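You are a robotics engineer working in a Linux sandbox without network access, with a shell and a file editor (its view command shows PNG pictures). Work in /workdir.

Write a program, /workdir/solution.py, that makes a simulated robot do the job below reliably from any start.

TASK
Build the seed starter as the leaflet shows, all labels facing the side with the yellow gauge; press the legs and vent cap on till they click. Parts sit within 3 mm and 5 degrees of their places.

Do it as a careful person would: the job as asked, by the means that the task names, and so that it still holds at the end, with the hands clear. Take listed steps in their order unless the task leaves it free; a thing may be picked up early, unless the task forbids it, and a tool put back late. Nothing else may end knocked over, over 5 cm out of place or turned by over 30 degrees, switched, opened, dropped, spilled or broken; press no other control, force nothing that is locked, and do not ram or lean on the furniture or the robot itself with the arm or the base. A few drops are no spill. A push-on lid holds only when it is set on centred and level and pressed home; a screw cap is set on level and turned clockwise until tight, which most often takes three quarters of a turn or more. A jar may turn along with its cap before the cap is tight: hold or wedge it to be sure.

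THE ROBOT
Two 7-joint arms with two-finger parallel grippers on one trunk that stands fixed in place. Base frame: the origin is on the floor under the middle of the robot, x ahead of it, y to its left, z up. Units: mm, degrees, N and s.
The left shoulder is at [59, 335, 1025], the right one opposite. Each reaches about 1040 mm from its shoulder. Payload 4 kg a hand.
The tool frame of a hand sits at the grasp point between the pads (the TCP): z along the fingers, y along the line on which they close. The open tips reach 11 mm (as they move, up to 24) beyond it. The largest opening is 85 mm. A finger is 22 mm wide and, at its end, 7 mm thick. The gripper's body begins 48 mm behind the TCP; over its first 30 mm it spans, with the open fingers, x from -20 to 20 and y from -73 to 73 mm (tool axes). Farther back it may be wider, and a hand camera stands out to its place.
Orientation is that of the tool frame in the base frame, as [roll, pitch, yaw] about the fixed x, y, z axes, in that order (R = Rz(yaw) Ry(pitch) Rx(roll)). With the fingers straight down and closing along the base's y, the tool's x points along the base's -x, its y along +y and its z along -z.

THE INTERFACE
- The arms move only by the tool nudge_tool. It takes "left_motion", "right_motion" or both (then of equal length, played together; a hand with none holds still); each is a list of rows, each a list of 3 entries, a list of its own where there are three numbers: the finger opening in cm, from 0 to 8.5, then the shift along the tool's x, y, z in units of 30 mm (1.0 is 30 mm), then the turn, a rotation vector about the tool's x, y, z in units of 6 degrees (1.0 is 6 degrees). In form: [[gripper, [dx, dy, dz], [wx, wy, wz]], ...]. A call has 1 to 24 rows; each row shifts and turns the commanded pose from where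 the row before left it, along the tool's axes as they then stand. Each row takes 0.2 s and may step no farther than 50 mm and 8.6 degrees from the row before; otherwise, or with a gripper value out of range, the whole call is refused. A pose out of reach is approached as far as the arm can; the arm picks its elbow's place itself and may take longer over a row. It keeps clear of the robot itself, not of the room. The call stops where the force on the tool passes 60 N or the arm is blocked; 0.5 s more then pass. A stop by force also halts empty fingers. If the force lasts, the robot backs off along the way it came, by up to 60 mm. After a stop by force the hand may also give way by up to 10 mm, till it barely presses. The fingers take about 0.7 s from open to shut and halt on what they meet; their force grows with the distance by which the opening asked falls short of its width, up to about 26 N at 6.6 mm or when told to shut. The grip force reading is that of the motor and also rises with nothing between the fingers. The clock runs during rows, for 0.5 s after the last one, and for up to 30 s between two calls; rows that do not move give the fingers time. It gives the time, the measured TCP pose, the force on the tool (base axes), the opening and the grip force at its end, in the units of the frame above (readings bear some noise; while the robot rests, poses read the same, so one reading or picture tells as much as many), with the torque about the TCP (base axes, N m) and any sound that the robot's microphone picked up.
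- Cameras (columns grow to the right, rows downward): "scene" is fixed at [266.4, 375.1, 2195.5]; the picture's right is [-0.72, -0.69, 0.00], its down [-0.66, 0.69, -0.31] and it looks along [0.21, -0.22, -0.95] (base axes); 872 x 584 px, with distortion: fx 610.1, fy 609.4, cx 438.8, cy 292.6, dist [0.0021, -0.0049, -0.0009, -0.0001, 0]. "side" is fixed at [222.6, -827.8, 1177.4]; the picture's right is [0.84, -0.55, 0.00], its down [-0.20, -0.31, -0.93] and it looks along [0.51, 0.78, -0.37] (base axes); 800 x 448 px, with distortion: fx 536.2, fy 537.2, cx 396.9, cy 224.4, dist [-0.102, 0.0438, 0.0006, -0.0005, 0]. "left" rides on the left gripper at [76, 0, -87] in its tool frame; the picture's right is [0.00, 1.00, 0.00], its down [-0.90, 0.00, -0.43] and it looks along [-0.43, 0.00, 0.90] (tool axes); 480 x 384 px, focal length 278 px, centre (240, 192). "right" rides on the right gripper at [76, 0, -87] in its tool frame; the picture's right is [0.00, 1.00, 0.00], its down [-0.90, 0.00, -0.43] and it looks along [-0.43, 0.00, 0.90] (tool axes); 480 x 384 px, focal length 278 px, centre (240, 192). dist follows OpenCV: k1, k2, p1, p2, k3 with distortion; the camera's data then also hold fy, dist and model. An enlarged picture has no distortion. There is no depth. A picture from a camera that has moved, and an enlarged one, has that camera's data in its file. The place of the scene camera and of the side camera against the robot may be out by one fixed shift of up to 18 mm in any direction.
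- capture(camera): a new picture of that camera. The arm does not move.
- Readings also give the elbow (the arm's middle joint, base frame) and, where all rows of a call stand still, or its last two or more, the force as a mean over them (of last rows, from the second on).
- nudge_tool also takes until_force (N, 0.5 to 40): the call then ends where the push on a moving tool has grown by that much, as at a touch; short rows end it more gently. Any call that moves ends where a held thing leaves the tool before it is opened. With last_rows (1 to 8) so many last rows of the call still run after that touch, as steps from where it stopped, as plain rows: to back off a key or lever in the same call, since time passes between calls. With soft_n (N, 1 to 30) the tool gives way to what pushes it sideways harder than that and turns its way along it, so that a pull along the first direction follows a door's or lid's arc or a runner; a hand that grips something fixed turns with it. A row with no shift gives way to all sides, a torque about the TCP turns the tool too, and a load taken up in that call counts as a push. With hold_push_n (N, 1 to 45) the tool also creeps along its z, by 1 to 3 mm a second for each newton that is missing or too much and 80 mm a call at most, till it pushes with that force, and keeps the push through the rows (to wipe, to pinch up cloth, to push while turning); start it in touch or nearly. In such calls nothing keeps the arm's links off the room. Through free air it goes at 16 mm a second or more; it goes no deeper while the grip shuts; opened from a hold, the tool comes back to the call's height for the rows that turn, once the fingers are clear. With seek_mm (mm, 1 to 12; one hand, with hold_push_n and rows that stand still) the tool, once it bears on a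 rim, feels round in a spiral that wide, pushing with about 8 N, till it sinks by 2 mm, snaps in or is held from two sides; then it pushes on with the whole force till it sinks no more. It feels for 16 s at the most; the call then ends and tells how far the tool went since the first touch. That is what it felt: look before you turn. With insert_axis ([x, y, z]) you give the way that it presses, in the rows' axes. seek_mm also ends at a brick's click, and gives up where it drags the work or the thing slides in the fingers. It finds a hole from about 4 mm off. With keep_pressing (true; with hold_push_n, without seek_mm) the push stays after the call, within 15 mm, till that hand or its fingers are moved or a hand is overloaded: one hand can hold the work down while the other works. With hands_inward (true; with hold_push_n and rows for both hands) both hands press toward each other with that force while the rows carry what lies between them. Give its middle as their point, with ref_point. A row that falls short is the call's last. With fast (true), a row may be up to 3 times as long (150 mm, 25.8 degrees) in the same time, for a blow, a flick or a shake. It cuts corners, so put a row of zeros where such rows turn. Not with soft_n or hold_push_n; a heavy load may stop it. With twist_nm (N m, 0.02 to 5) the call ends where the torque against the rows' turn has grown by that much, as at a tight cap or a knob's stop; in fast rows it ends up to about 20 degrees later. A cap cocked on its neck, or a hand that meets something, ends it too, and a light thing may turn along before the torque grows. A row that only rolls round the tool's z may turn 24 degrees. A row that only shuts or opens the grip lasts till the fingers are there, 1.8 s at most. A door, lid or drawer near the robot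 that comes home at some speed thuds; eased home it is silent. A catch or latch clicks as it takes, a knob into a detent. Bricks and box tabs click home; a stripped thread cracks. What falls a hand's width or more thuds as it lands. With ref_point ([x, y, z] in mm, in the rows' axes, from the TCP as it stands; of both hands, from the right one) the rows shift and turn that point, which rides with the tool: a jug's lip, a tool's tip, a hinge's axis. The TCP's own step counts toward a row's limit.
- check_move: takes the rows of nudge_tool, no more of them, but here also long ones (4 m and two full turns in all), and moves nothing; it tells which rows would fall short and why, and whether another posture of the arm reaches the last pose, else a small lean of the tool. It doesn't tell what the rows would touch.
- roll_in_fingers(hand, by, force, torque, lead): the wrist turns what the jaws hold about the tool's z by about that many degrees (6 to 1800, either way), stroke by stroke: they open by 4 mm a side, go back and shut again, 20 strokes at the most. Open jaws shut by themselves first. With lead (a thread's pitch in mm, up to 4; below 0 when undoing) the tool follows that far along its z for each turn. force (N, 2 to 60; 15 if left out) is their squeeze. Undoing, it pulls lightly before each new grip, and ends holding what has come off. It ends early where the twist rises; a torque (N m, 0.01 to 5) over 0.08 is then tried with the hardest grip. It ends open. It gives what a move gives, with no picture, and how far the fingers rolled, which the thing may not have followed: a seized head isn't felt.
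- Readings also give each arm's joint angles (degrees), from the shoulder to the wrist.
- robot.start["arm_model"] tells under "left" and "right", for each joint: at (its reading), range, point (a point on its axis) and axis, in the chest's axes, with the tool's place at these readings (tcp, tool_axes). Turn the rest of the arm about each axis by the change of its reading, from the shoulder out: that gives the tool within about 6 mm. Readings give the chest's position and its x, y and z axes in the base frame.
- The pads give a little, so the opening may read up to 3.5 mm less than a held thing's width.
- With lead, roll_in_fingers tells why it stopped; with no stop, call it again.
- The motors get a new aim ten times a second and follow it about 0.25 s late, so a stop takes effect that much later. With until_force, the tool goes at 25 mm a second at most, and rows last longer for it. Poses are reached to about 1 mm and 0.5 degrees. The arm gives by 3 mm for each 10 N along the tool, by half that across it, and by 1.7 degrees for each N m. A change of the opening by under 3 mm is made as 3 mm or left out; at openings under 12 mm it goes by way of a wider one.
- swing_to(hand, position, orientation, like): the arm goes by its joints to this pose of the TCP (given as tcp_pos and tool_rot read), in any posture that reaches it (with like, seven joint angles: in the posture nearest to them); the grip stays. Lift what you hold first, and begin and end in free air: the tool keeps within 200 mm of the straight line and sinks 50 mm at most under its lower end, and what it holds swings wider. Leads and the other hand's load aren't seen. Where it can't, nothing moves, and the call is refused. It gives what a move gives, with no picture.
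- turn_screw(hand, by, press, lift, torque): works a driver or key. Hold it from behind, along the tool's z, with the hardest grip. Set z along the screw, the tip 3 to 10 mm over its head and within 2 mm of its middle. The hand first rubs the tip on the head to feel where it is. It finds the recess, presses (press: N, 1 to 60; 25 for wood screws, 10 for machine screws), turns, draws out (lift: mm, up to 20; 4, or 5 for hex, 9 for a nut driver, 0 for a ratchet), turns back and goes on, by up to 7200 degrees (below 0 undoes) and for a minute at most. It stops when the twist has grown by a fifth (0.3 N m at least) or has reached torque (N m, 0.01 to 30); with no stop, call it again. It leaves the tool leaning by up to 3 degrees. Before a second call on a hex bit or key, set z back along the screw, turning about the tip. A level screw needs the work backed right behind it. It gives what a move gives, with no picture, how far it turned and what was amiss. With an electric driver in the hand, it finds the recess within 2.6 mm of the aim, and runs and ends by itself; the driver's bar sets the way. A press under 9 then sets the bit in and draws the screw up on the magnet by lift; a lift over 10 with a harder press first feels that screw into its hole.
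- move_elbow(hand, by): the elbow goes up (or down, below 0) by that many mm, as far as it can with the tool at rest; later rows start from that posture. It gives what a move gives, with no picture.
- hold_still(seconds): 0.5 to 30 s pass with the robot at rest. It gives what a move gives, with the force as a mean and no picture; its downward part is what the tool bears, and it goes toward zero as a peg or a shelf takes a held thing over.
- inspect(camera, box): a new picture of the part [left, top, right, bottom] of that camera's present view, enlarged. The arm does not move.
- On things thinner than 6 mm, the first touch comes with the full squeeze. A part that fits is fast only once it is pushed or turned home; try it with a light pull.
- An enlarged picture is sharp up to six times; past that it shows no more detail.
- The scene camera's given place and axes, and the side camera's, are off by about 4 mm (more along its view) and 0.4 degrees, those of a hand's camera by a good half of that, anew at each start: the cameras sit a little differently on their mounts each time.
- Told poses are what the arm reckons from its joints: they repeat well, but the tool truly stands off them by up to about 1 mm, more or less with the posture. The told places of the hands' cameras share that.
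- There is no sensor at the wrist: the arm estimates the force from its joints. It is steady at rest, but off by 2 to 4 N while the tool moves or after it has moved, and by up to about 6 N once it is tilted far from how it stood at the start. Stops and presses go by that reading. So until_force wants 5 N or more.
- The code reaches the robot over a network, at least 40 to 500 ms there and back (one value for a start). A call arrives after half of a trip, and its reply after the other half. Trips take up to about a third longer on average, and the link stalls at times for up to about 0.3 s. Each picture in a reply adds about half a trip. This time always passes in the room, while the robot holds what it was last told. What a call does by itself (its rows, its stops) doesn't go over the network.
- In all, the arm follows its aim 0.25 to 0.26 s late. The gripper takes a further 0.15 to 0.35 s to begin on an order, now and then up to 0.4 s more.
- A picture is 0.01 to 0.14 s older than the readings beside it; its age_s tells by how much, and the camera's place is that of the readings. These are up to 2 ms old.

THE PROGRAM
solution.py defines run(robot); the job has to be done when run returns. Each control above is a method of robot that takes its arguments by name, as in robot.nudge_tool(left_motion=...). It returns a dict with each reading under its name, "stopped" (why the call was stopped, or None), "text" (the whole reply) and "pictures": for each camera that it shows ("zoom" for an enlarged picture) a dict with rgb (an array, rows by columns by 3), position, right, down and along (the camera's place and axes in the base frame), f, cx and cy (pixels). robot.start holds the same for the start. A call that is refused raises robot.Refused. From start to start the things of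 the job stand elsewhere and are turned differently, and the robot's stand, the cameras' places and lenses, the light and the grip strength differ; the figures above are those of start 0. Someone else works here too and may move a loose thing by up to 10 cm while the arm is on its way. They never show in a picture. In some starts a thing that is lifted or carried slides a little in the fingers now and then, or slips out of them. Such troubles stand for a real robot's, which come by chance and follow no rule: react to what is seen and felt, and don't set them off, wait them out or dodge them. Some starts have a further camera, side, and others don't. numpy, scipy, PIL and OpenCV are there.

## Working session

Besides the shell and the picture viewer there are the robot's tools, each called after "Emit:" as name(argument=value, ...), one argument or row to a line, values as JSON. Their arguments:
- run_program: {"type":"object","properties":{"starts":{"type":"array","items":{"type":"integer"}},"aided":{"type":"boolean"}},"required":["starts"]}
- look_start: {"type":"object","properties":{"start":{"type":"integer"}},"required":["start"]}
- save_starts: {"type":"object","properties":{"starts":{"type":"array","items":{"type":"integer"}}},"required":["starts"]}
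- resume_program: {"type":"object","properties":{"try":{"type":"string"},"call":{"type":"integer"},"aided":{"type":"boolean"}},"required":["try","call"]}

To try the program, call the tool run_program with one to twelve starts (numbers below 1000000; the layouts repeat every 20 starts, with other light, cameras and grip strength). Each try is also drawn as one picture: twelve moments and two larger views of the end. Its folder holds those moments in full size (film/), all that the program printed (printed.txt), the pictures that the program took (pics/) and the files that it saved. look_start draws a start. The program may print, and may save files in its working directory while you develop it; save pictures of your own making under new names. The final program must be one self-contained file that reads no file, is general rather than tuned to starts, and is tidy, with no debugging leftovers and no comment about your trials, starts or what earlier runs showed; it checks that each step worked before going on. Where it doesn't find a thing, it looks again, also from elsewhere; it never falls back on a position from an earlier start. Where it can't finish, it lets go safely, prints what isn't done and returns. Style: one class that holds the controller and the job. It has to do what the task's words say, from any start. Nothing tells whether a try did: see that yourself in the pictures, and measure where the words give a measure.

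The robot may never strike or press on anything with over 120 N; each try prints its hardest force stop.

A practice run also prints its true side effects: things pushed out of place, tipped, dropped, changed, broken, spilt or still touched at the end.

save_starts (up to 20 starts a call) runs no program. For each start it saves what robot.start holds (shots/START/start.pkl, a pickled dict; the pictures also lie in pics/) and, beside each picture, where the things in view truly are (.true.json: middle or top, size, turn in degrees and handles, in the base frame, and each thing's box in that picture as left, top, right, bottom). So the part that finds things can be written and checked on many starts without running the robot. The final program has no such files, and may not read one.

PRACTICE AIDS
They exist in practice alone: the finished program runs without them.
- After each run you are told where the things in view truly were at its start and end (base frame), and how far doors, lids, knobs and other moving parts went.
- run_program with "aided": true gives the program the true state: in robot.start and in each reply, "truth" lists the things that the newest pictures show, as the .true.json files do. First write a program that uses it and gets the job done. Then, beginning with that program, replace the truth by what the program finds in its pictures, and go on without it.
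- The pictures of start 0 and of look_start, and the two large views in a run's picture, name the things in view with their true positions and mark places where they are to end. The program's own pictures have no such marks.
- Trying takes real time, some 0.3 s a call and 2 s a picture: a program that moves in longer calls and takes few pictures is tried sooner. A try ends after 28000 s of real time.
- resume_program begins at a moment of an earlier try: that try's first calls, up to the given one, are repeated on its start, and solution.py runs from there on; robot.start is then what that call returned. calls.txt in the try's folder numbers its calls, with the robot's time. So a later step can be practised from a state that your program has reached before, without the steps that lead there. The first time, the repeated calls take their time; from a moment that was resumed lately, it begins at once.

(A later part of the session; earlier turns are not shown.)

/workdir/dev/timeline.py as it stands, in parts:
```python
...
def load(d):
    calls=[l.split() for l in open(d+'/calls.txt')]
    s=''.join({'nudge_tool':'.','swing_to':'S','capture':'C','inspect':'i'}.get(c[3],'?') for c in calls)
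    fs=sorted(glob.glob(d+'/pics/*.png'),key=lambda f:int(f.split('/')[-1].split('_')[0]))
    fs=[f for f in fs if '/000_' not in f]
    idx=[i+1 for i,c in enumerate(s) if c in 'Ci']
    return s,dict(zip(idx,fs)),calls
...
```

```bash
cd /workdir && cmp solution.py dev/solution_final7.py && echo same && wc -l solution.py && python -m py_compile solution.py && echo compiles && grep -nE "open\(|pickle|np\.load|np\.save|imwrite|imread|truth|TODO|debug|start [0-9]" solution.py | head -20; grep -n "^class \|^def \|^import \|^from " solution.py; ls
```

```text
same
2270 solution.py
compiles
7:from functools import lru_cache
8:from itertools import product
9:from types import SimpleNamespace as Record
11:import cv2
12:import numpy as np
13:from scipy.optimize import least_squares
14:from scipy.spatial import ConvexHull
15:from scipy.spatial.transform import Rotation
20:def pose_at(position=(0, 0, 0), turn=(0, 0, 0)):
28:def upright(position, yaw=0.0):
32:def side_frame(height, side):
37:def lying(middle, yaw, length, side=180):
42:def overturned(pose, height):
47:def tool_pose(position, heading, lean=0.0):
52:def shifted(pose, shift):
58:def raised(pose, height):
62:def inverse(pose):
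66:def carried(pose, points):
70:def turn_of(pose):
74:def azimuth(vector):
78:def tilt_of(pose):
82:def wrapped(angle):
86:def unit(vectors):
90:def angle_between(first, second):
94:def crossing(boxes, eye, rays):
102:def ring(radius, z, centre=(0, 0)):
108:def oblong(half_x, half_y, z, corner=0.1, centre=(0, 0)):
115:def box(half_x, half_y, bottom, top, centre=(0, 0)):
120:def walls(half_x, half_y, thickness, bottom, top):
126:def skin(boxes, spacing):
170:def spread_of(kind):
179:def edge(rings, tints, within=(), beyond=(), facing=0):
185:def shape(edges, boxes, turns=2):
194:def deck_edges():
204:def peg_edge(place):
208:def label_shape(tints):
269:def part(kind, pose, loose=True, exact=False, slot=None, stray=False, score=1.0):
275:def middle_of(thing):
279:def on_edge(thing):
304:def patches(kind):
324:def radius_of(kind):
328:def sight(colour, heights, plan, holes=(), period=180, least=0.55, sure=0.5):
334:def is_green(red, blue, light):
338:def is_wood(red, blue, light):
342:def is_glassy(red, blue, light):
373:def cells(points):
378:def other_hand(hand):
382:def tip_reach(opening):
387:def finger_boxes(opening):
395:def body_boxes(opening):
403:def hand_screens(tool, opening):
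411:def hand_points(opening):
418:def grasp(point, heading, lean, width, cost=0.0, frame=np.eye(4), flat=False):
433:class SeedStarterBuilder:
2269:def run(robot):
__pycache__
data
dev
pics
runs
shots
solution.py
src
start0
```

```bash
cd /workdir && ls -d */059* 2>/dev/null | head -20; ls -d 059* 2>/dev/null; find . -maxdepth 3 -name "059_start15*" | head
```

```text
runs/059_start148
runs/059_start149
runs/059_start150
runs/059_start151
runs/059_start152
runs/059_start153
runs/059_start154
runs/059_start155
runs/059_start156
runs/059_start157
runs/059_start158
runs/059_start159
./runs/059_start155
./runs/059_start152
./runs/059_start156
./runs/059_start151
./runs/059_start154
./runs/059_start150
./runs/059_start157
./runs/059_start159
./runs/059_start158
./runs/059_start153
```

```bash
cd /workdir; ls runs/059_start156 runs/059_start158; cat runs/059_start156/printed.txt | head -40; cat runs/059_start158/printed.txt | head -40
```

```text
runs/059_start156:
calls.txt
film
film.png
pics
printed.txt
solution.py

runs/059_start158:
calls.txt
film
film.png
pics
printed.txt
solution.py
```

```bash
cd /workdir && ls shots | head -50; ls shots/0/pics; python - <<'E'
import json,glob
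for f in sorted(glob.glob('shots/0/pics/*scene*.true.json')):
    d=json.load(open(f))
    print(json.dumps(d)[:5000])
E
```

```text
0
1
10
11
12
13
14
15
16
17
18
19
2
3
4
5
6
7
8
9
95
96
99
000_left.json
000_left.png
000_left.true.json
000_right.json
000_right.png
000_right.true.json
000_scene.json
000_scene.png
000_scene.true.json
000_side.json
000_side.png
000_side.true.json
{"time_s": 0.0, "things": [{"name": "pot deck", "centre": [852.0, -336.0, 758.0], "size": [241.0, 159.0, 13.0], "yaw": -76.0, "tilt": 3, "foot_top_z": [746.0, 771.0], "box": [411, 85, 506, 182]}, {"name": "sown pot", "centre": [555.0, 393.0, 770.0], "size": [50.0, 50.0, 61.0], "yaw": -118.0, "tilt": 0, "foot_top_z": [740.0, 801.0], "box": [323, 388, 350, 416]}, {"name": "sown pot", "centre": [624.0, 282.0, 770.0], "size": [50.0, 50.0, 61.0], "yaw": -137.0, "tilt": 0, "foot_top_z": [740.0, 801.0], "box": [339, 336, 362, 361]}, {"name": "sown pot", "centre": [557.0, 174.0, 770.0], "size": [50.0, 50.0, 61.0], "yaw": 71.0, "tilt": 0, "foot_top_z": [740.0, 801.0]}, {"name": "sown pot", "centre": [609.0, 546.0, 770.0], "size": [50.0, 50.0, 61.0], "yaw": 13.0, "tilt": 0, "foot_top_z": [740.0, 801.0], "box": [254, 420, 286, 450]}, {"name": "sown pot", "centre": [882.0, 163.0, 770.0], "size": [50.0, 50.0, 61.0], "yaw": -60.0, "tilt": 0, "foot_top_z": [740.0, 801.0], "box": [300, 231, 326, 259]}, {"name": "sown pot", "centre": [553.0, 16.0, 770.0], "size": [50.0, 50.0, 61.0], "yaw": -151.0, "tilt": 0, "foot_top_z": [740.0, 801.0], "box": [440, 277, 463, 303]}, {"name": "red pot label", "centre": [635.0, -314.0, 786.0], "size": [18.0, 2.0, 80.0], "yaw": -94.0, "tilt": 2, "foot_top_z": [746.0, 826.0], "box": [511, 172, 519, 189]}, {"name": "yellow pot label", "centre": [644.0, -200.0, 786.0], "size": [18.0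, 2.0, 80.0], "yaw": -94.0, "tilt": 2, "foot_top_z": [746.0, 826.0], "box": [479, 199, 487, 216]}, {"name": "blue pot label", "centre": [638.0, -276.0, 786.0], "size": [18.0, 2.0, 80.0], "yaw": -94.0, "tilt": 2, "foot_top_z": [746.0, 826.0], "box": [500, 182, 509, 198]}, {"name": "red pot label", "centre": [641.0, -238.0, 786.0], "size": [18.0, 2.0, 80.0], "yaw": -94.0, "tilt": 2, "foot_top_z": [746.0, 826.0], "box": [490, 191, 497, 207]}, {"name": "yellow pot label", "centre": [632.0, -352.0, 786.0], "size": [18.0, 2.0, 80.0], "yaw": -94.0, "tilt": 2, "foot_top_z": [746.0, 826.0], "box": [522, 163, 530, 180]}, {"name": "blue pot label", "centre": [630.0, -390.0, 786.0], "size": [18.0, 2.0, 80.0], "yaw": -94.0, "tilt": 2, "foot_top_z": [746.0, 826.0], "box": [532, 155, 540, 172]}, {"name": "humidity dome", "centre": [911.0, 409.0, 794.0], "size": [232.0, 150.0, 109.0], "yaw": 16.0, "tilt": 0, "foot_top_z": [740.0, 849.0], "box": [175, 261, 291, 357]}, {"name": "deck leg", "centre": [694.0, -224.0, 748.0], "size": [16.0, 16.0, 50.0], "yaw": 94.0, "tilt": 90, "foot_top_z": [740.0, 756.0], "box": [467, 189, 482, 204]}, {"name": "deck leg", "centre": [557.0, -69.0, 748.0], "size": [16.0, 16.0, 50.0], "yaw": 34.0, "tilt": 90, "foot_top_z": [740.0, 756.0], "box": [462, 267, 483, 276]}]}
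```

```bash
cd /workdir && ls runs/059_start158/pics | grep png | tail -30; ls runs/059_start156/pics | grep png | tail -30; ls runs/059_start158/film; ls data/s0; cat dev/mont.py
```

```text
510_zoom.png
517_zoom.png
519_zoom.png
528_zoom.png
529_zoom.png
535_zoom.png
538_zoom.png
546_zoom.png
547_zoom.png
553_zoom.png
556_zoom.png
566_zoom.png
567_zoom.png
573_zoom.png
578_left.png
585_left.png
586_zoom.png
597_left.png
598_zoom.png
608_left.png
609_zoom.png
619_zoom.png
622_zoom.png
631_zoom.png
633_zoom.png
636_zoom.png
638_zoom.png
647_zoom.png
648_left.png
659_zoom.png
500_zoom.png
503_zoom.png
512_zoom.png
513_zoom.png
519_zoom.png
525_zoom.png
538_zoom.png
540_zoom.png
542_zoom.png
544_zoom.png
555_zoom.png
568_zoom.png
569_zoom.png
575_zoom.png
582_zoom.png
591_zoom.png
592_zoom.png
598_zoom.png
603_left.png
618_zoom.png
620_zoom.png
622_zoom.png
624_zoom.png
637_left.png
638_zoom.png
648_left.png
650_zoom.png
659_zoom.png
660_zoom.png
670_zoom.png
00_0s.png
01_40s.png
02_84s.png
03_116s.png
04_175s.png
05_270s.png
06_446s.png
07_616s.png
08_799s.png
09_936s.png
10_1099s.png
11_1234s.png
calls.txt
film
film.png
leaf.pkl
leaf.png
log.txt
pics
printed.txt
scene.pkl
scene.png
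sceneL.pkl
sceneL.png
sceneR.pkl
sceneR.png
solution.py
things.pkl
top_left.pkl
top_left.png
top_right.pkl
top_right.png
tray_left.pkl
tray_left.png
tray_right.pkl
tray_right.png
import sys,cv2,numpy as np
# mont.py out cols scale files...
out,cols,sc=sys.argv[1],int(sys.argv[2]),float(sys.argv[3])
ims=[]
for f in sys.argv[4:]:
    im=cv2.imread(f); im=cv2.resize(im,None,fx=sc,fy=sc,interpolation=cv2.INTER_AREA if sc<1 else cv2.INTER_CUBIC)
    cv2.putText(im,f.split('/')[-1][:-4],(3,14),cv2.FONT_HERSHEY_SIMPLEX,0.45,(0,255,255),1); ims.append(im)
H=max(i.shape[0] for i in ims); W=max(i.shape[1] for i in ims)
R=(len(ims)+cols-1)//cols
o=np.zeros((R*H,cols*W,3),np.uint8)
for j,im in enumerate(ims): o[(j//cols)*H:(j//cols)*H+im.shape[0],(j%cols)*W:(j%cols)*W+im.shape[1]]=im
cv2.imwrite(out,o)
```

View /workdir/runs/059_start158/film.png

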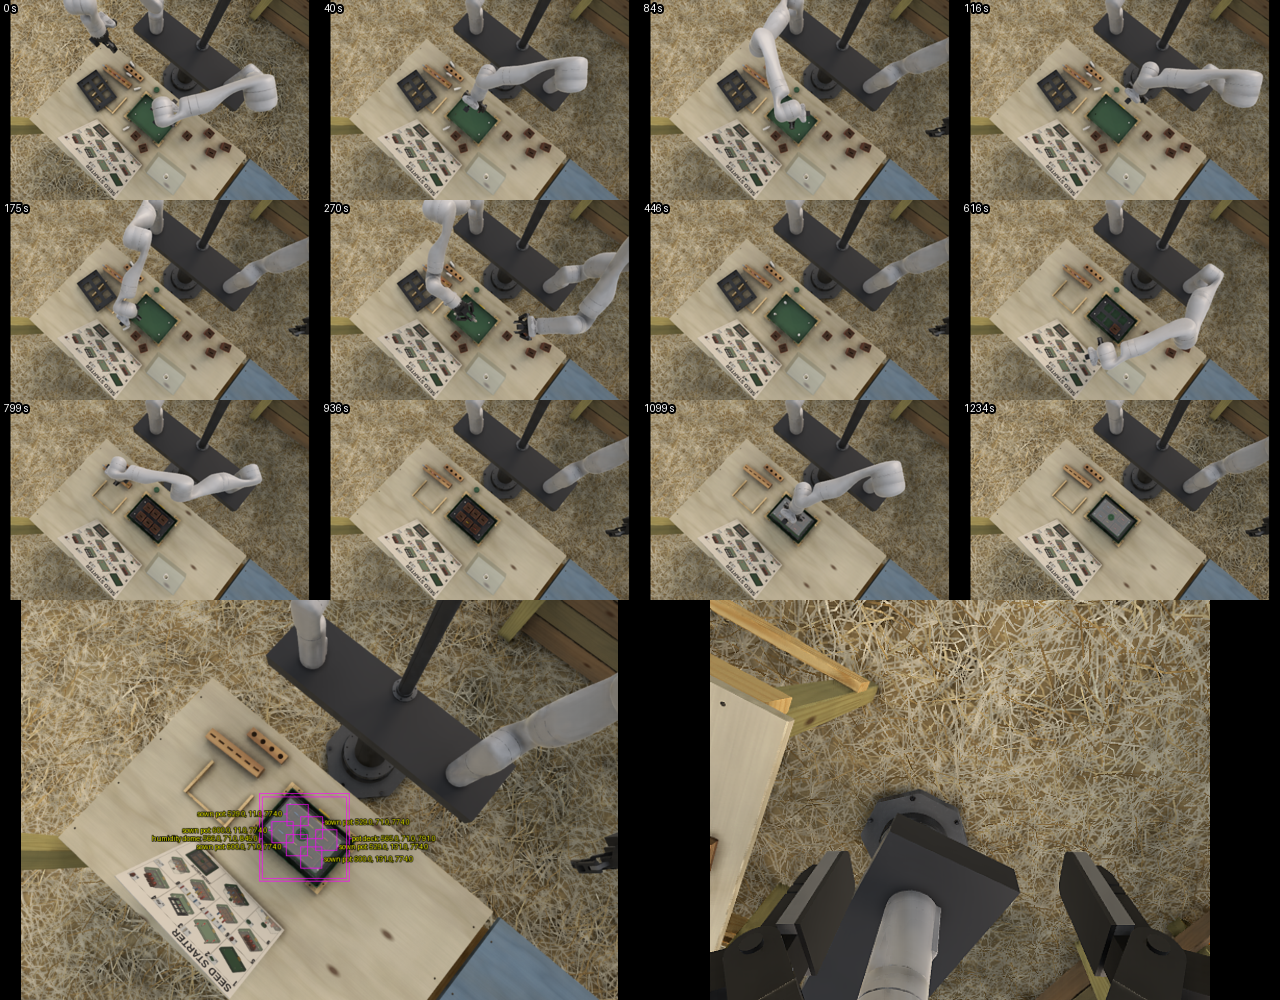

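```bash
cd /workdir && python dev/mont.py /tmp/m158.png 4 0.6 $(ls runs/059_start158/pics/*.png | tail -32 | head -20) && python dev/mont.py /tmp/m156.png 4 0.6 $(ls runs/059_start156/pics/*.png | tail -32 | head -20) && python -c "
import cv2
print(cv2.imread('/tmp/m158.png').shape, cv2.imread('/tmp/m156.png').shape)"; grep -n "label" solution.py | head -80
```

```text
(1150, 1152, 3) (1150, 1152, 3)
1:"""Builds the seed starter of the leaflet: legs, deck, pots, labels, dome and vent cap.
152:LABEL_ORDER = ("red label", "yellow label", "blue label")
208:def label_shape(tints):
241:    "red label": label_shape([REDDISH]),
242:    "yellow label": label_shape([YELLOWISH]),
243:    "blue label": label_shape([BLUISH]),
1183:        """Takes a thing off the list, and with the rack the labels in it."""
1203:        """Looks at the rack and notes which label stands in which of its slots."""
1238:        for label in self.things:
1239:            if label.slot:
1240:                label.pose = rack.pose @ pose_at((0, label.slot, RACK_FLOOR))
1399:            # Colours hardly tell how a label is rolled; most often it lies on a face.
1609:                # Where there is no room beside a label, the pads' corners take it by its ends.
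1683:        """All poses that are as good as a seat; a label that stands keeps its front."""
1720:            # A label cannot be laid flat from a grip on its faces, but falls if it is left tipped.
1756:        """A way to draw a flat label under the finger tips to where it can be pinched."""
1866:        # After a poor fit it may have slid and swung far; a label seen edge-on would not tell.
2238:        labels = [step(kind, place, TRAY_FLOOR + SLOT_FLOOR, [pot])
2242:        return [*legs, deck, *pots, *labels, dome, cap]
```

View /tmp/m158.png

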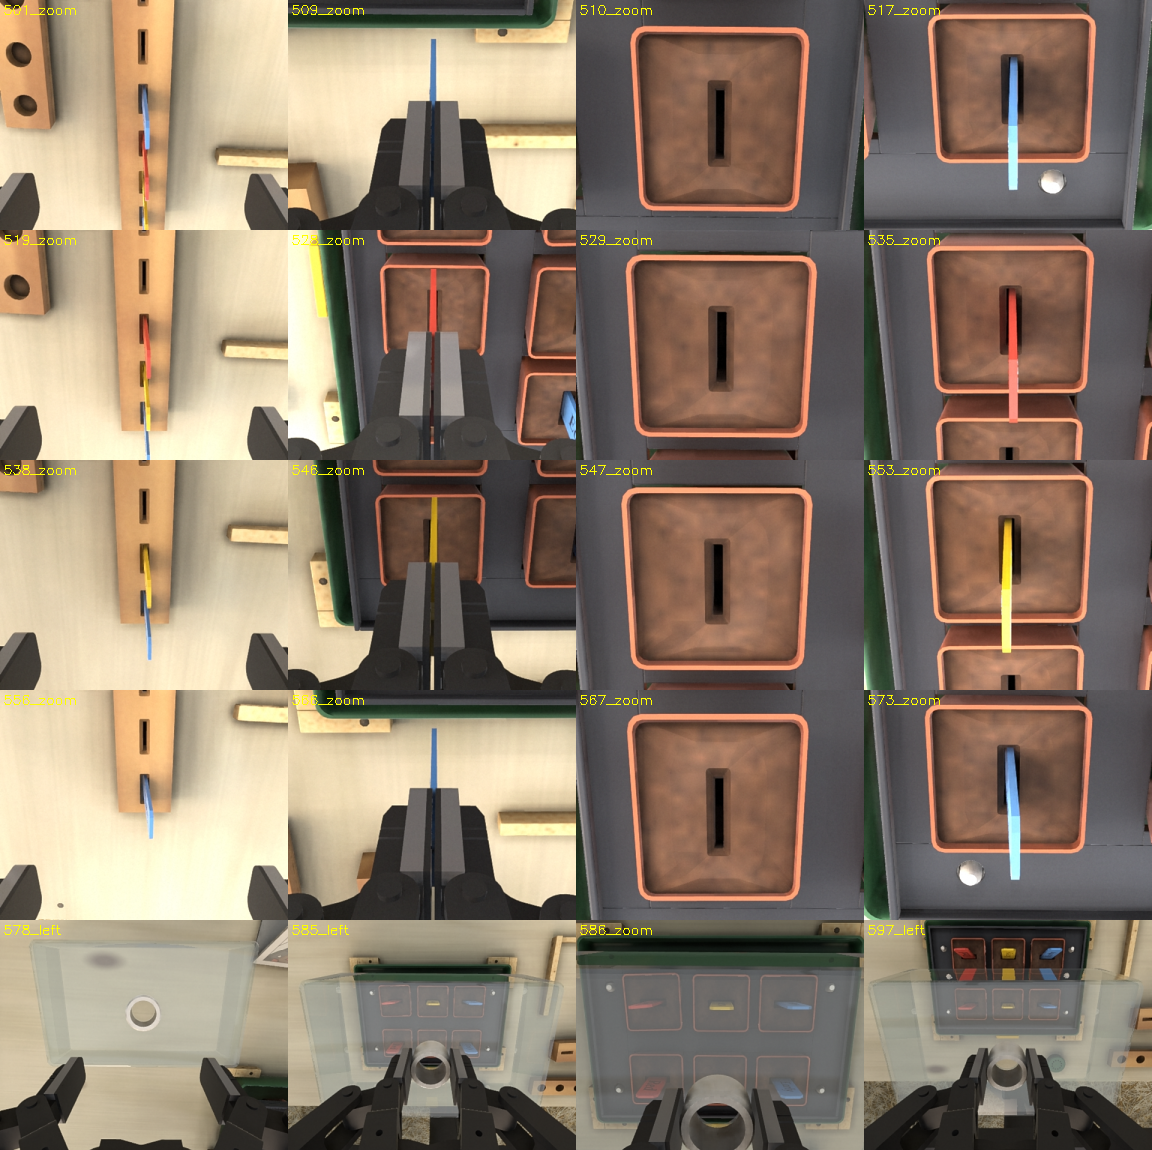

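View /tmp/m156.png

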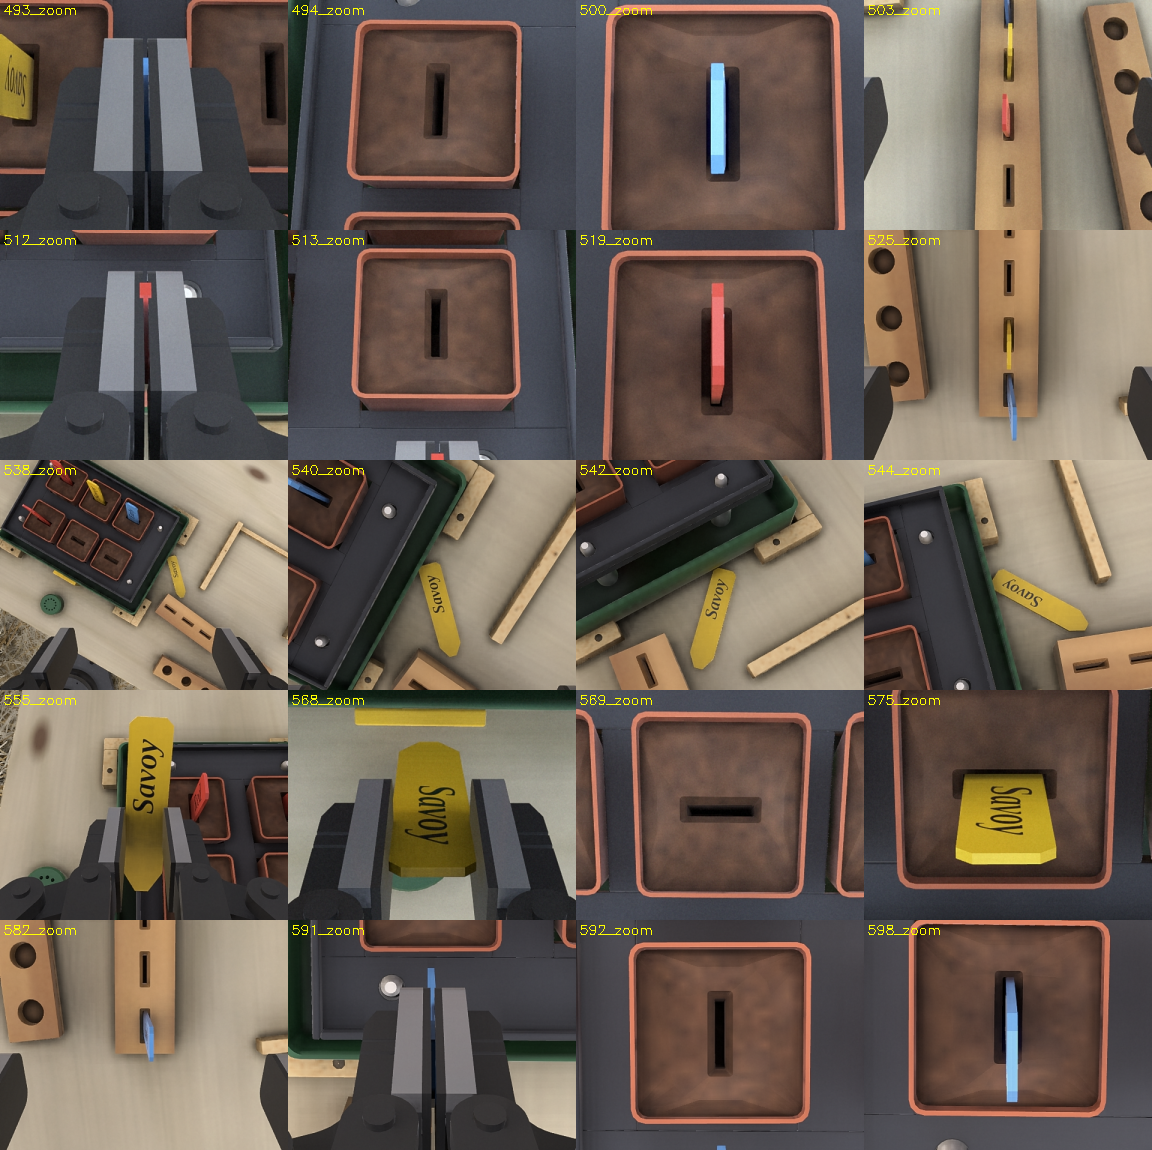

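```bash
cd /workdir && sed -n 1675,1800p solution.py; sed -n 2215,2270p solution.py
```

```text
            opening = np.clip(hold.width + play, 12, 85) if hold.width else 0
            best = min(best, (self.crowding(tool, opening, thing) + (16 - play) / 8, play))
            if best[0] < 0.7:
                break
        return best[0] + 8 * failures, best[1]

    @staticmethod
    def like_seats(thing, seat):
        """All poses that are as good as a seat; a label that stands keeps its front."""
        count = SHAPES[thing.kind].turns or 24
        seats = [seat @ upright((0, 0, 0), 360 * k / count) for k in range(count)]
        alike = [each for each in seats if thing.kind in LABEL_ORDER
                 and np.linalg.norm(turn_of(inverse(each) @ thing.pose)) < 45]
        return alike or seats

    def plan_hand_over(self, thing, seats):
        """One hand lifts a lying thing, the other takes it over upright and seats it."""
        height, width = (LEG_HOLD, 16) if thing.kind == "leg" else (LABEL_HOLD, 18)
        taking = [grasp((0, 0, height), 0, lean, width) for lean in (0, 10, 20, 30, 38)]
        giving, plans = self.giving_grasps(thing), []
        for giver in HANDS:
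            plan = self.plan(thing, giving, None, [giver])
            taker = plan and self.plan(thing, taking, seats, [other_hand(giver)], fetch=False)
            if taker:
                plan.taker, plan.cost = taker, plan.cost + 2 * taker.cost
                plans.append(plan)
        return min(plans, key=lambda plan: plan.cost, default=None)

    def rests(self, thing):
        """Poses in which a thing can be left where there is room; legs stay inside the tray."""
        model = SHAPES[thing.kind]
        others = [other for other in self.standing() if other is not thing] + self.shunned
        spots = [carried(self.tray.pose, (-15, y, TRAY_FLOOR)) for y in (0, -50, 50)]
        if thing.kind != "leg":
            spots = []
            for side in (-1, 1):
                grid = carried(self.tray.pose, [(x, side * y, 0) for x in range(-120, 90, 20)
                                                for y in range(200, 410, 20)])
                room = np.minimum.reduce([self.gap(grid + 8 * UP, others),
                                          grid[:, 0] - self.tray.pose[0, 3] + 230])
                room = np.minimum(room, np.ptp(model.points) / 2 + 70)
                spots.append(grid[np.argmax(room - abs(grid[:, 0] - 540) / 8 - np.linalg.norm(
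                    grid - thing.pose[:3, 3], axis=1) / 25)])
        attitudes = [] if thing.kind in LABEL_ORDER else [np.eye(4)]
        if thing.kind in SLENDER or tilt_of(thing.pose) > 45:
            # A label cannot be laid flat from a grip on its faces, but falls if it is left tipped.
            sides = (0, 75, 105, 180, 255, 285) if thing.kind in LABEL_ORDER else self.sides(thing)
            attitudes += [lying((0, 0, 0), 0, model.height, side) for side in sides]
        places = []
        for spot, attitude, yaw in product(spots, attitudes, range(0, 360, 30)):
            place = upright(spot - UP * carried(attitude, model.points)[:, 2].min(), yaw) @ attitude
            outline = carried(place, model.skin)
            outline = outline[outline[:, 2] > spot[2] + 12 * (thing.kind == "leg") - 1]
            if (outline[:, 0].min() > self.tray.pose[0, 3] - 195
                    and self.gap(outline, others).min() > 10):
                places.append(place)
        for rack, slot in product(self.loose("rack") * (thing.kind in LABEL_ORDER), RACK_PLACES):
            place = rack.pose @ pose_at((0, slot, RACK_FLOOR))
            if self.gap(carried(place, [(0, 0, 45), (0, 0, 75)]), others).min() > 18:
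                places += self.like_seats(thing, place)
        return places

    def plan_aside(self, thing, seats):
        """A way to move a thing to a clear place from where it can be taken better."""
        places, dues = self.rests(thing), []
        for place in places:
            ghost = Record(kind=thing.kind, pose=place, original=thing)
            if on_edge(ghost) or (tilt_of(place) > 45 and thing.kind not in SLENDER):
                # It is still to be raised or to fall flat, best with its top towards the robot.
                dues.append(12 + 2 * place[0, 2])
            else:
                onward = self.plan_direct(ghost, seats)
                dues.append(2 + onward.cost if onward else np.inf)
        grasps = self.pinches(thing) if tilt_of(thing.pose) > 35 else []
        grasps += self.grasps(thing) if tilt_of(thing.pose) < 55 else []
        plan = self.plan(thing, grasps, places, dues=np.array(dues)) if places else None
        if plan:
            plan.move = "aside"
        return plan

    def plan_drag(self, thing, _):
        """A way to draw a flat label under the finger tips to where it can be pinched."""
        if thing.kind not in LABEL_ORDER or abs(thing.pose[2, 0]) < 0.9:
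            return None
        # The cap is light enough to be shoved out of the way.
        others = [other for other in self.standing() if other is not thing and other.kind != "cap"]
        points = carried(raised(thing.pose, 3), SHAPES[thing.kind].skin * (1, 0.6, 1))
        places, dues = [], []
        for shift in np.vstack([ring(radius, 0)[::3] for radius in (8, 16, 28, 42, 60)]):
            ghost = Record(kind=thing.kind, pose=shifted(thing.pose, shift), original=thing)
            swept = np.linspace(points, points + shift, 25)[5:].reshape(-1, 3)
            if self.gap(swept, others).min() > 0:
                onward = self.plan(ghost, self.pinches(ghost), None)
                if onward:
                    places.append(ghost.pose)
                    dues.append(onward.cost + np.linalg.norm(shift) / 60)
        face = 0 if thing.pose[2, 0] > 0 else 180
        touches = [grasp((0, y, 1.1), heading, lean, 0, abs(y) / 3 + abs(z - 40) / 30,
                         side_frame(z, face)) for z, y, heading, lean
                   in product((16, 28, 40, 52, 68), (0, -3, 3, -6, 6), range(0, 360, 90), LEANS)]
        plan = self.plan(thing, touches, places, dues=np.array(dues)) if places else None
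        if plan:
            plan.move = "drag"
        return plan

    def plan_direct(self, thing, seats):
        if tilt_of(thing.pose) < 45:
            return self.plan(thing, self.grasps(thing), seats)
        return self.plan_hand_over(thing, seats) if thing.kind in SLENDER else None

    def route(self, things, seat):
        """The best first move to bring one of the things to a seat, with that thing."""
        plans = []
        for planner, fair in ((self.plan_direct, 6), (self.plan_aside, np.inf),
                              (self.plan_drag, np.inf)):
            plans += [(plan, thing) for thing in things
                      for plan in [planner(thing, self.like_seats(thing, seat))] if plan]
            if any(plan.cost < fair for plan, _ in plans):
                break
        return min(plans, default=(None, None), key=lambda each: each[0].cost
                   + np.linalg.norm((each[1].pose - seat)[:2, 3]) / 60)

    # ------------------------------------------------------------------------- looking closely

    def viewpoint(self, hand, tool, thing):
        """A clear pose over a tool pose from which the hand's camera sees most of a thing."""
                action()
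            except (RuntimeError, self.robot.Refused) as error:
                trouble = error
            if done():
                return
        raise RuntimeError(trouble)

    def install(self, step):
        self.persist(lambda: self.try_step(step), lambda: step.thing, 12,
                     f"seating the {step.kind}")

    def leaflet(self):
        """The steps in their order, each with its part, its seat and the steps under it."""
        def step(kind, place, level, bases=()):
            return Record(kind=kind, seat=self.tray.pose @ pose_at((*place, level)), bases=bases,
                          thing=None)
        pegs = [step("peg", place, 0) for place in PEG_PLACES]
        for peg in pegs:
            peg.thing = part("peg", peg.seat, loose=False)
            self.things.append(peg.thing)
        legs = [step("leg", place, TRAY_FLOOR, [peg]) for place, peg in zip(PEG_PLACES, pegs)]
        deck = step("deck", (0, 0), DECK_LEVEL, legs)
        pots = [step("pot", place, TRAY_FLOOR, [deck]) for place in POT_PLACES]
        labels = [step(kind, place, TRAY_FLOOR + SLOT_FLOOR, [pot])
                  for kind, place, pot in zip(2 * LABEL_ORDER, POT_PLACES, pots)]
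        dome = step("dome", (0, 0), DECK_LEVEL + DECK_PLATE, [deck])
        cap = step("cap", (0, 0), DECK_LEVEL + DECK_PLATE + CAP_LEVEL, [dome])
        return [*legs, deck, *pots, *labels, dome, cap]

    def prepare(self):
        """Finds the tray and all that lies about it."""
        self.find_tray()
        self.steps = self.leaflet()
        self.survey()
        self.read_rack()
        for kind in dict.fromkeys(step.kind for step in self.steps):
            self.search(kind)
        # The frame of slats that the deck lies on stays behind and takes up as much room as a tray.
        self.shunned = [part("tray", raised(deck.pose, -13)) for deck in self.loose("deck")]

    def build(self):
        """Does the job, or else stops with empty hands and tells what is left."""
        try:
            self.persist(self.prepare, lambda: self.steps, 3, "finding the tray")
            for step in self.steps:
                if not step.thing:
                    self.install(step)
        except RuntimeError as trouble:
            left = ", ".join(step.kind for step in self.steps if not step.thing) or "any part"
            print(f"Failed in {trouble}. Not in place: {left}.")
        for hand in HANDS:
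            self.park(hand)


def run(robot):
    SeedStarterBuilder(robot).build()
```

```bash
cd /workdir && python - <<'E'
import json,glob,numpy as np
for run in ('059_start156','059_start158'):
    print(run)
    for f in sorted(glob.glob(f'runs/{run}/pics/*.json'))[-34:]:
        d=json.load(open(f))
        print(f.split('/')[-1], {k:(np.round(v,2).tolist() if isinstance(v,(list,float)) else v) for k,v in d.items() if k in('position','along','f')})
E
```

```text
059_start156
481_zoom.json {'position': [751.6, 73.0, 1016.4], 'along': [0.0, -0.22, -0.98], 'f': 1615.4}
484_zoom.json {'position': [652.9, -189.3, 1003.9], 'along': [-0.03, -0.21, -0.98], 'f': 605.8}
493_zoom.json {'position': [717.2, 83.8, 1017.7], 'along': [0.0, -0.22, -0.98], 'f': 1200.6}
494_zoom.json {'position': [717.2, 83.7, 1017.5], 'along': [0.0, -0.22, -0.98], 'f': 1239.7}
500_zoom.json {'position': [751.8, 12.8, 1016.4], 'along': [0.0, -0.22, -0.98], 'f': 1615.4}
503_zoom.json {'position': [651.0, -212.4, 1004.2], 'along': [-0.04, -0.33, -0.94], 'f': 584.5}
512_zoom.json {'position': [680.0, 219.2, 1007.2], 'along': [0.0, -0.33, -0.94], 'f': 1083.5}
513_zoom.json {'position': [679.8, 219.4, 1007.3], 'along': [0.0, -0.34, -0.94], 'f': 1184.6}
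519_zoom.json {'position': [679.6, 146.8, 1015.2], 'along': [0.0, -0.33, -0.94], 'f': 1480.8}
525_zoom.json {'position': [647.4, -232.6, 994.4], 'along': [-0.01, -0.09, -1.0], 'f': 579.4}
538_zoom.json {'position': [655.1, -64.9, 1112.8], 'along': [-0.01, -0.0, -1.0], 'f': 332.1}
540_zoom.json {'position': [758.8, -68.8, 1022.3], 'along': [-0.2, -0.12, -0.97], 'f': 579.4}
542_zoom.json {'position': [685.2, -170.0, 1005.0], 'along': [0.11, 0.19, -0.98], 'f': 611.3}
544_zoom.json {'position': [638.6, -55.2, 1004.3], 'along': [0.21, -0.06, -0.98], 'f': 612.7}
555_zoom.json {'position': [639.1, 52.4, 1025.0], 'along': [0.0, 0.41, -0.91], 'f': 514.6}
568_zoom.json {'position': [666.3, 67.8, 966.7], 'along': [-0.27, -0.0, -0.96], 'f': 994.5}
569_zoom.json {'position': [666.3, 67.9, 966.7], 'along': [-0.27, -0.0, -0.96], 'f': 859.8}
575_zoom.json {'position': [737.9, 69.5, 998.5], 'along': [-0.28, -0.0, -0.96], 'f': 1460.5}
582_zoom.json {'position': [643.2, -268.0, 994.6], 'along': [-0.01, -0.09, -1.0], 'f': 579.4}
591_zoom.json {'position': [679.9, 9.8, 1010.4], 'along': [0.0, -0.1, -1.0], 'f': 987.2}
592_zoom.json {'position': [680.0, 9.7, 1010.5], 'along': [0.0, -0.1, -1.0], 'f': 1245.5}
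598_zoom.json {'position': [679.1, 46.4, 1008.1], 'along': [0.0, -0.1, -1.0], 'f': 1384.6}
603_left.json {'position': [839.6, 409.8, 994.9], 'along': [-0.09, 0.03, -1.0], 'f': 277.6}
618_zoom.json {'position': [739.5, 331.5, 1116.1], 'along': [-0.16, 0.16, -0.97], 'f': 349.6}
620_zoom.json {'position': [744.5, 337.5, 1168.6], 'along': [-0.2, 0.12, -0.97], 'f': 356.6}
622_zoom.json {'position': [584.2, 487.7, 1113.0], 'along': [0.29, -0.29, -0.91], 'f': 362.1}
624_zoom.json {'position': [584.0, 217.7, 1112.7], 'along': [0.29, 0.3, -0.91], 'f': 363.9}
637_left.json {'position': [741.6, 43.3, 1089.4], 'along': [-0.06, 0.07, -1.0], 'f': 277.6}
638_zoom.json {'position': [741.6, 43.4, 1089.5], 'along': [-0.06, 0.07, -1.0], 'f': 380.8}
648_left.json {'position': [741.8, 42.4, 1053.3], 'along': [-0.06, 0.09, -0.99], 'f': 277.6}
650_zoom.json {'position': [591.4, 93.9, 1042.1], 'along': [-0.08, -0.05, -0.99], 'f': 745.6}
659_zoom.json {'position': [682.6, 70.7, 1026.9], 'along': [-0.09, -0.0, -1.0], 'f': 750.8}
660_zoom.json {'position': [682.7, 71.1, 1026.6], 'along': [-0.09, -0.0, -1.0], 'f': 310.6}
670_zoom.json {'position': [751.5, 69.8, 1059.6], 'along': [-0.09, 0.0, -1.0], 'f': 965.7}
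059_start158
488_zoom.json {'position': [566.2, 46.6, 1002.1], 'along': [0.01, 0.27, -0.96], 'f': 1158.9}
494_zoom.json {'position': [601.9, 11.1, 1000.2], 'along': [-0.0, 0.27, -0.96], 'f': 1211.5}
501_zoom.json {'position': [500.3, -199.1, 970.3], 'along': [0.02, -0.43, -0.9], 'f': 482.4}
509_zoom.json {'position': [602.3, 17.4, 979.4], 'along': [-0.0, -0.43, -0.9], 'f': 710.8}
510_zoom.json {'position': [602.2, 17.4, 979.7], 'along': [-0.0, -0.43, -0.9], 'f': 881.1}
517_zoom.json {'position': [603.7, 85.7, 986.2], 'along': [-0.0, -0.42, -0.91], 'f': 1025.1}
519_zoom.json {'position': [501.8, -238.5, 970.8], 'along': [0.03, -0.43, -0.9], 'f': 484.6}
528_zoom.json {'position': [531.8, 171.5, 985.5], 'along': [-0.0, -0.43, -0.9], 'f': 705.1}
529_zoom.json {'position': [531.7, 171.4, 985.4], 'along': [-0.0, -0.43, -0.9], 'f': 1066.1}
535_zoom.json {'position': [530.6, 206.3, 985.1], 'along': [0.01, -0.43, -0.9], 'f': 1015.4}
538_zoom.json {'position': [504.1, -275.4, 971.4], 'along': [0.02, -0.42, -0.9], 'f': 484.6}
546_zoom.json {'position': [532.4, 110.8, 986.9], 'along': [-0.0, -0.42, -0.91], 'f': 710.8}
547_zoom.json {'position': [532.4, 110.8, 987.1], 'along': [-0.0, -0.42, -0.91], 'f': 1076.9}
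553_zoom.json {'position': [532.1, 146.7, 984.9], 'along': [-0.01, -0.43, -0.9], 'f': 1015.4}
556_zoom.json {'position': [505.1, -313.2, 971.3], 'along': [0.03, -0.43, -0.9], 'f': 484.6}
566_zoom.json {'position': [531.4, 18.9, 977.6], 'along': [-0.0, -0.43, -0.9], 'f': 701.4}
567_zoom.json {'position': [531.4, 18.8, 977.6], 'along': [-0.0, -0.43, -0.9], 'f': 881.1}
573_zoom.json {'position': [529.5, 87.9, 986.1], 'along': [0.0, -0.42, -0.91], 'f': 1025.1}
578_left.json {'position': [790.2, 356.3, 986.4], 'along': [-0.27, -0.01, -0.96], 'f': 277.6}
585_left.json {'position': [624.0, 70.1, 1080.4], 'along': [-0.27, 0.0, -0.96], 'f': 277.6}
586_zoom.json {'position': [624.0, 70.2, 1080.5], 'along': [-0.27, 0.0, -0.96], 'f': 506.7}
597_left.json {'position': [552.4, 71.2, 1081.3], 'along': [-0.26, -0.0, -0.97], 'f': 277.6}
598_zoom.json {'position': [552.6, 71.3, 1081.1], 'along': [-0.26, -0.0, -0.97], 'f': 476.0}
608_left.json {'position': [592.5, 70.5, 1075.7], 'along': [-0.31, -0.01, -0.95], 'f': 277.6}
609_zoom.json {'position': [592.7, 70.4, 1075.7], 'along': [-0.31, -0.01, -0.95], 'f': 472.6}
619_zoom.json {'position': [623.2, 67.7, 1046.2], 'along': [-0.26, 0.01, -0.96], 'f': 353.0}
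622_zoom.json {'position': [452.4, -88.4, 1020.0], 'along': [-0.3, 0.3, -0.9], 'f': 705.1}
631_zoom.json {'position': [382.7, -65.5, 1163.4], 'along': [0.11, 0.2, -0.97], 'f': 371.2}
633_zoom.json {'position': [422.9, 3.0, 1059.2], 'along': [0.06, 0.23, -0.97], 'f': 871.0}
636_zoom.json {'position': [476.1, 109.6, 1047.3], 'along': [-0.22, -0.37, -0.9], 'f': 888.5}
638_zoom.json {'position': [519.3, 4.8, 1046.8], 'along': [-0.42, 0.11, -0.9], 'f': 894.4}
647_zoom.json {'position': [565.0, 40.8, 982.9], 'along': [0.0, 0.65, -0.76], 'f': 807.7}
648_left.json {'position': [565.0, 40.8, 983.1], 'along': [0.0, 0.65, -0.76], 'f': 277.6}
659_zoom.json {'position': [567.8, -29.5, 1015.6], 'along': [-0.01, 0.66, -0.75], 'f': 951.9}
```

```bash
cd /workdir && python dev/mont.py /tmp/m2.png 3 1.0 runs/059_start156/pics/{538_zoom,575_zoom,603_left,618_zoom,620_zoom,622_zoom,624_zoom,637_left,638_zoom}.png
```

```text
(no output)
```

```bash
cd /workdir && python dev/mont.py /tmp/m3.png 2 1.5 runs/059_start158/pics/{598_zoom,586_zoom}.png runs/059_start156/pics/{622_zoom,624_zoom,620_zoom,538_zoom}.png; ls runs/059_start156/pics | grep -v json | sed -n '1,400p' | grep -v zoom | tr '\n' ' '
```

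```text
000_left.png 000_right.png 000_scene.png 000_side.png 007_scene.png 013_left.png 016_left.png 019_left.png 023_left.png 025_left.png 034_right.png 037_right.png 039_right.png 043_right.png 045_right.png 049_scene.png 051_scene.png 277_right.png 278_right.png 603_left.png 637_left.png 648_left.png 
```

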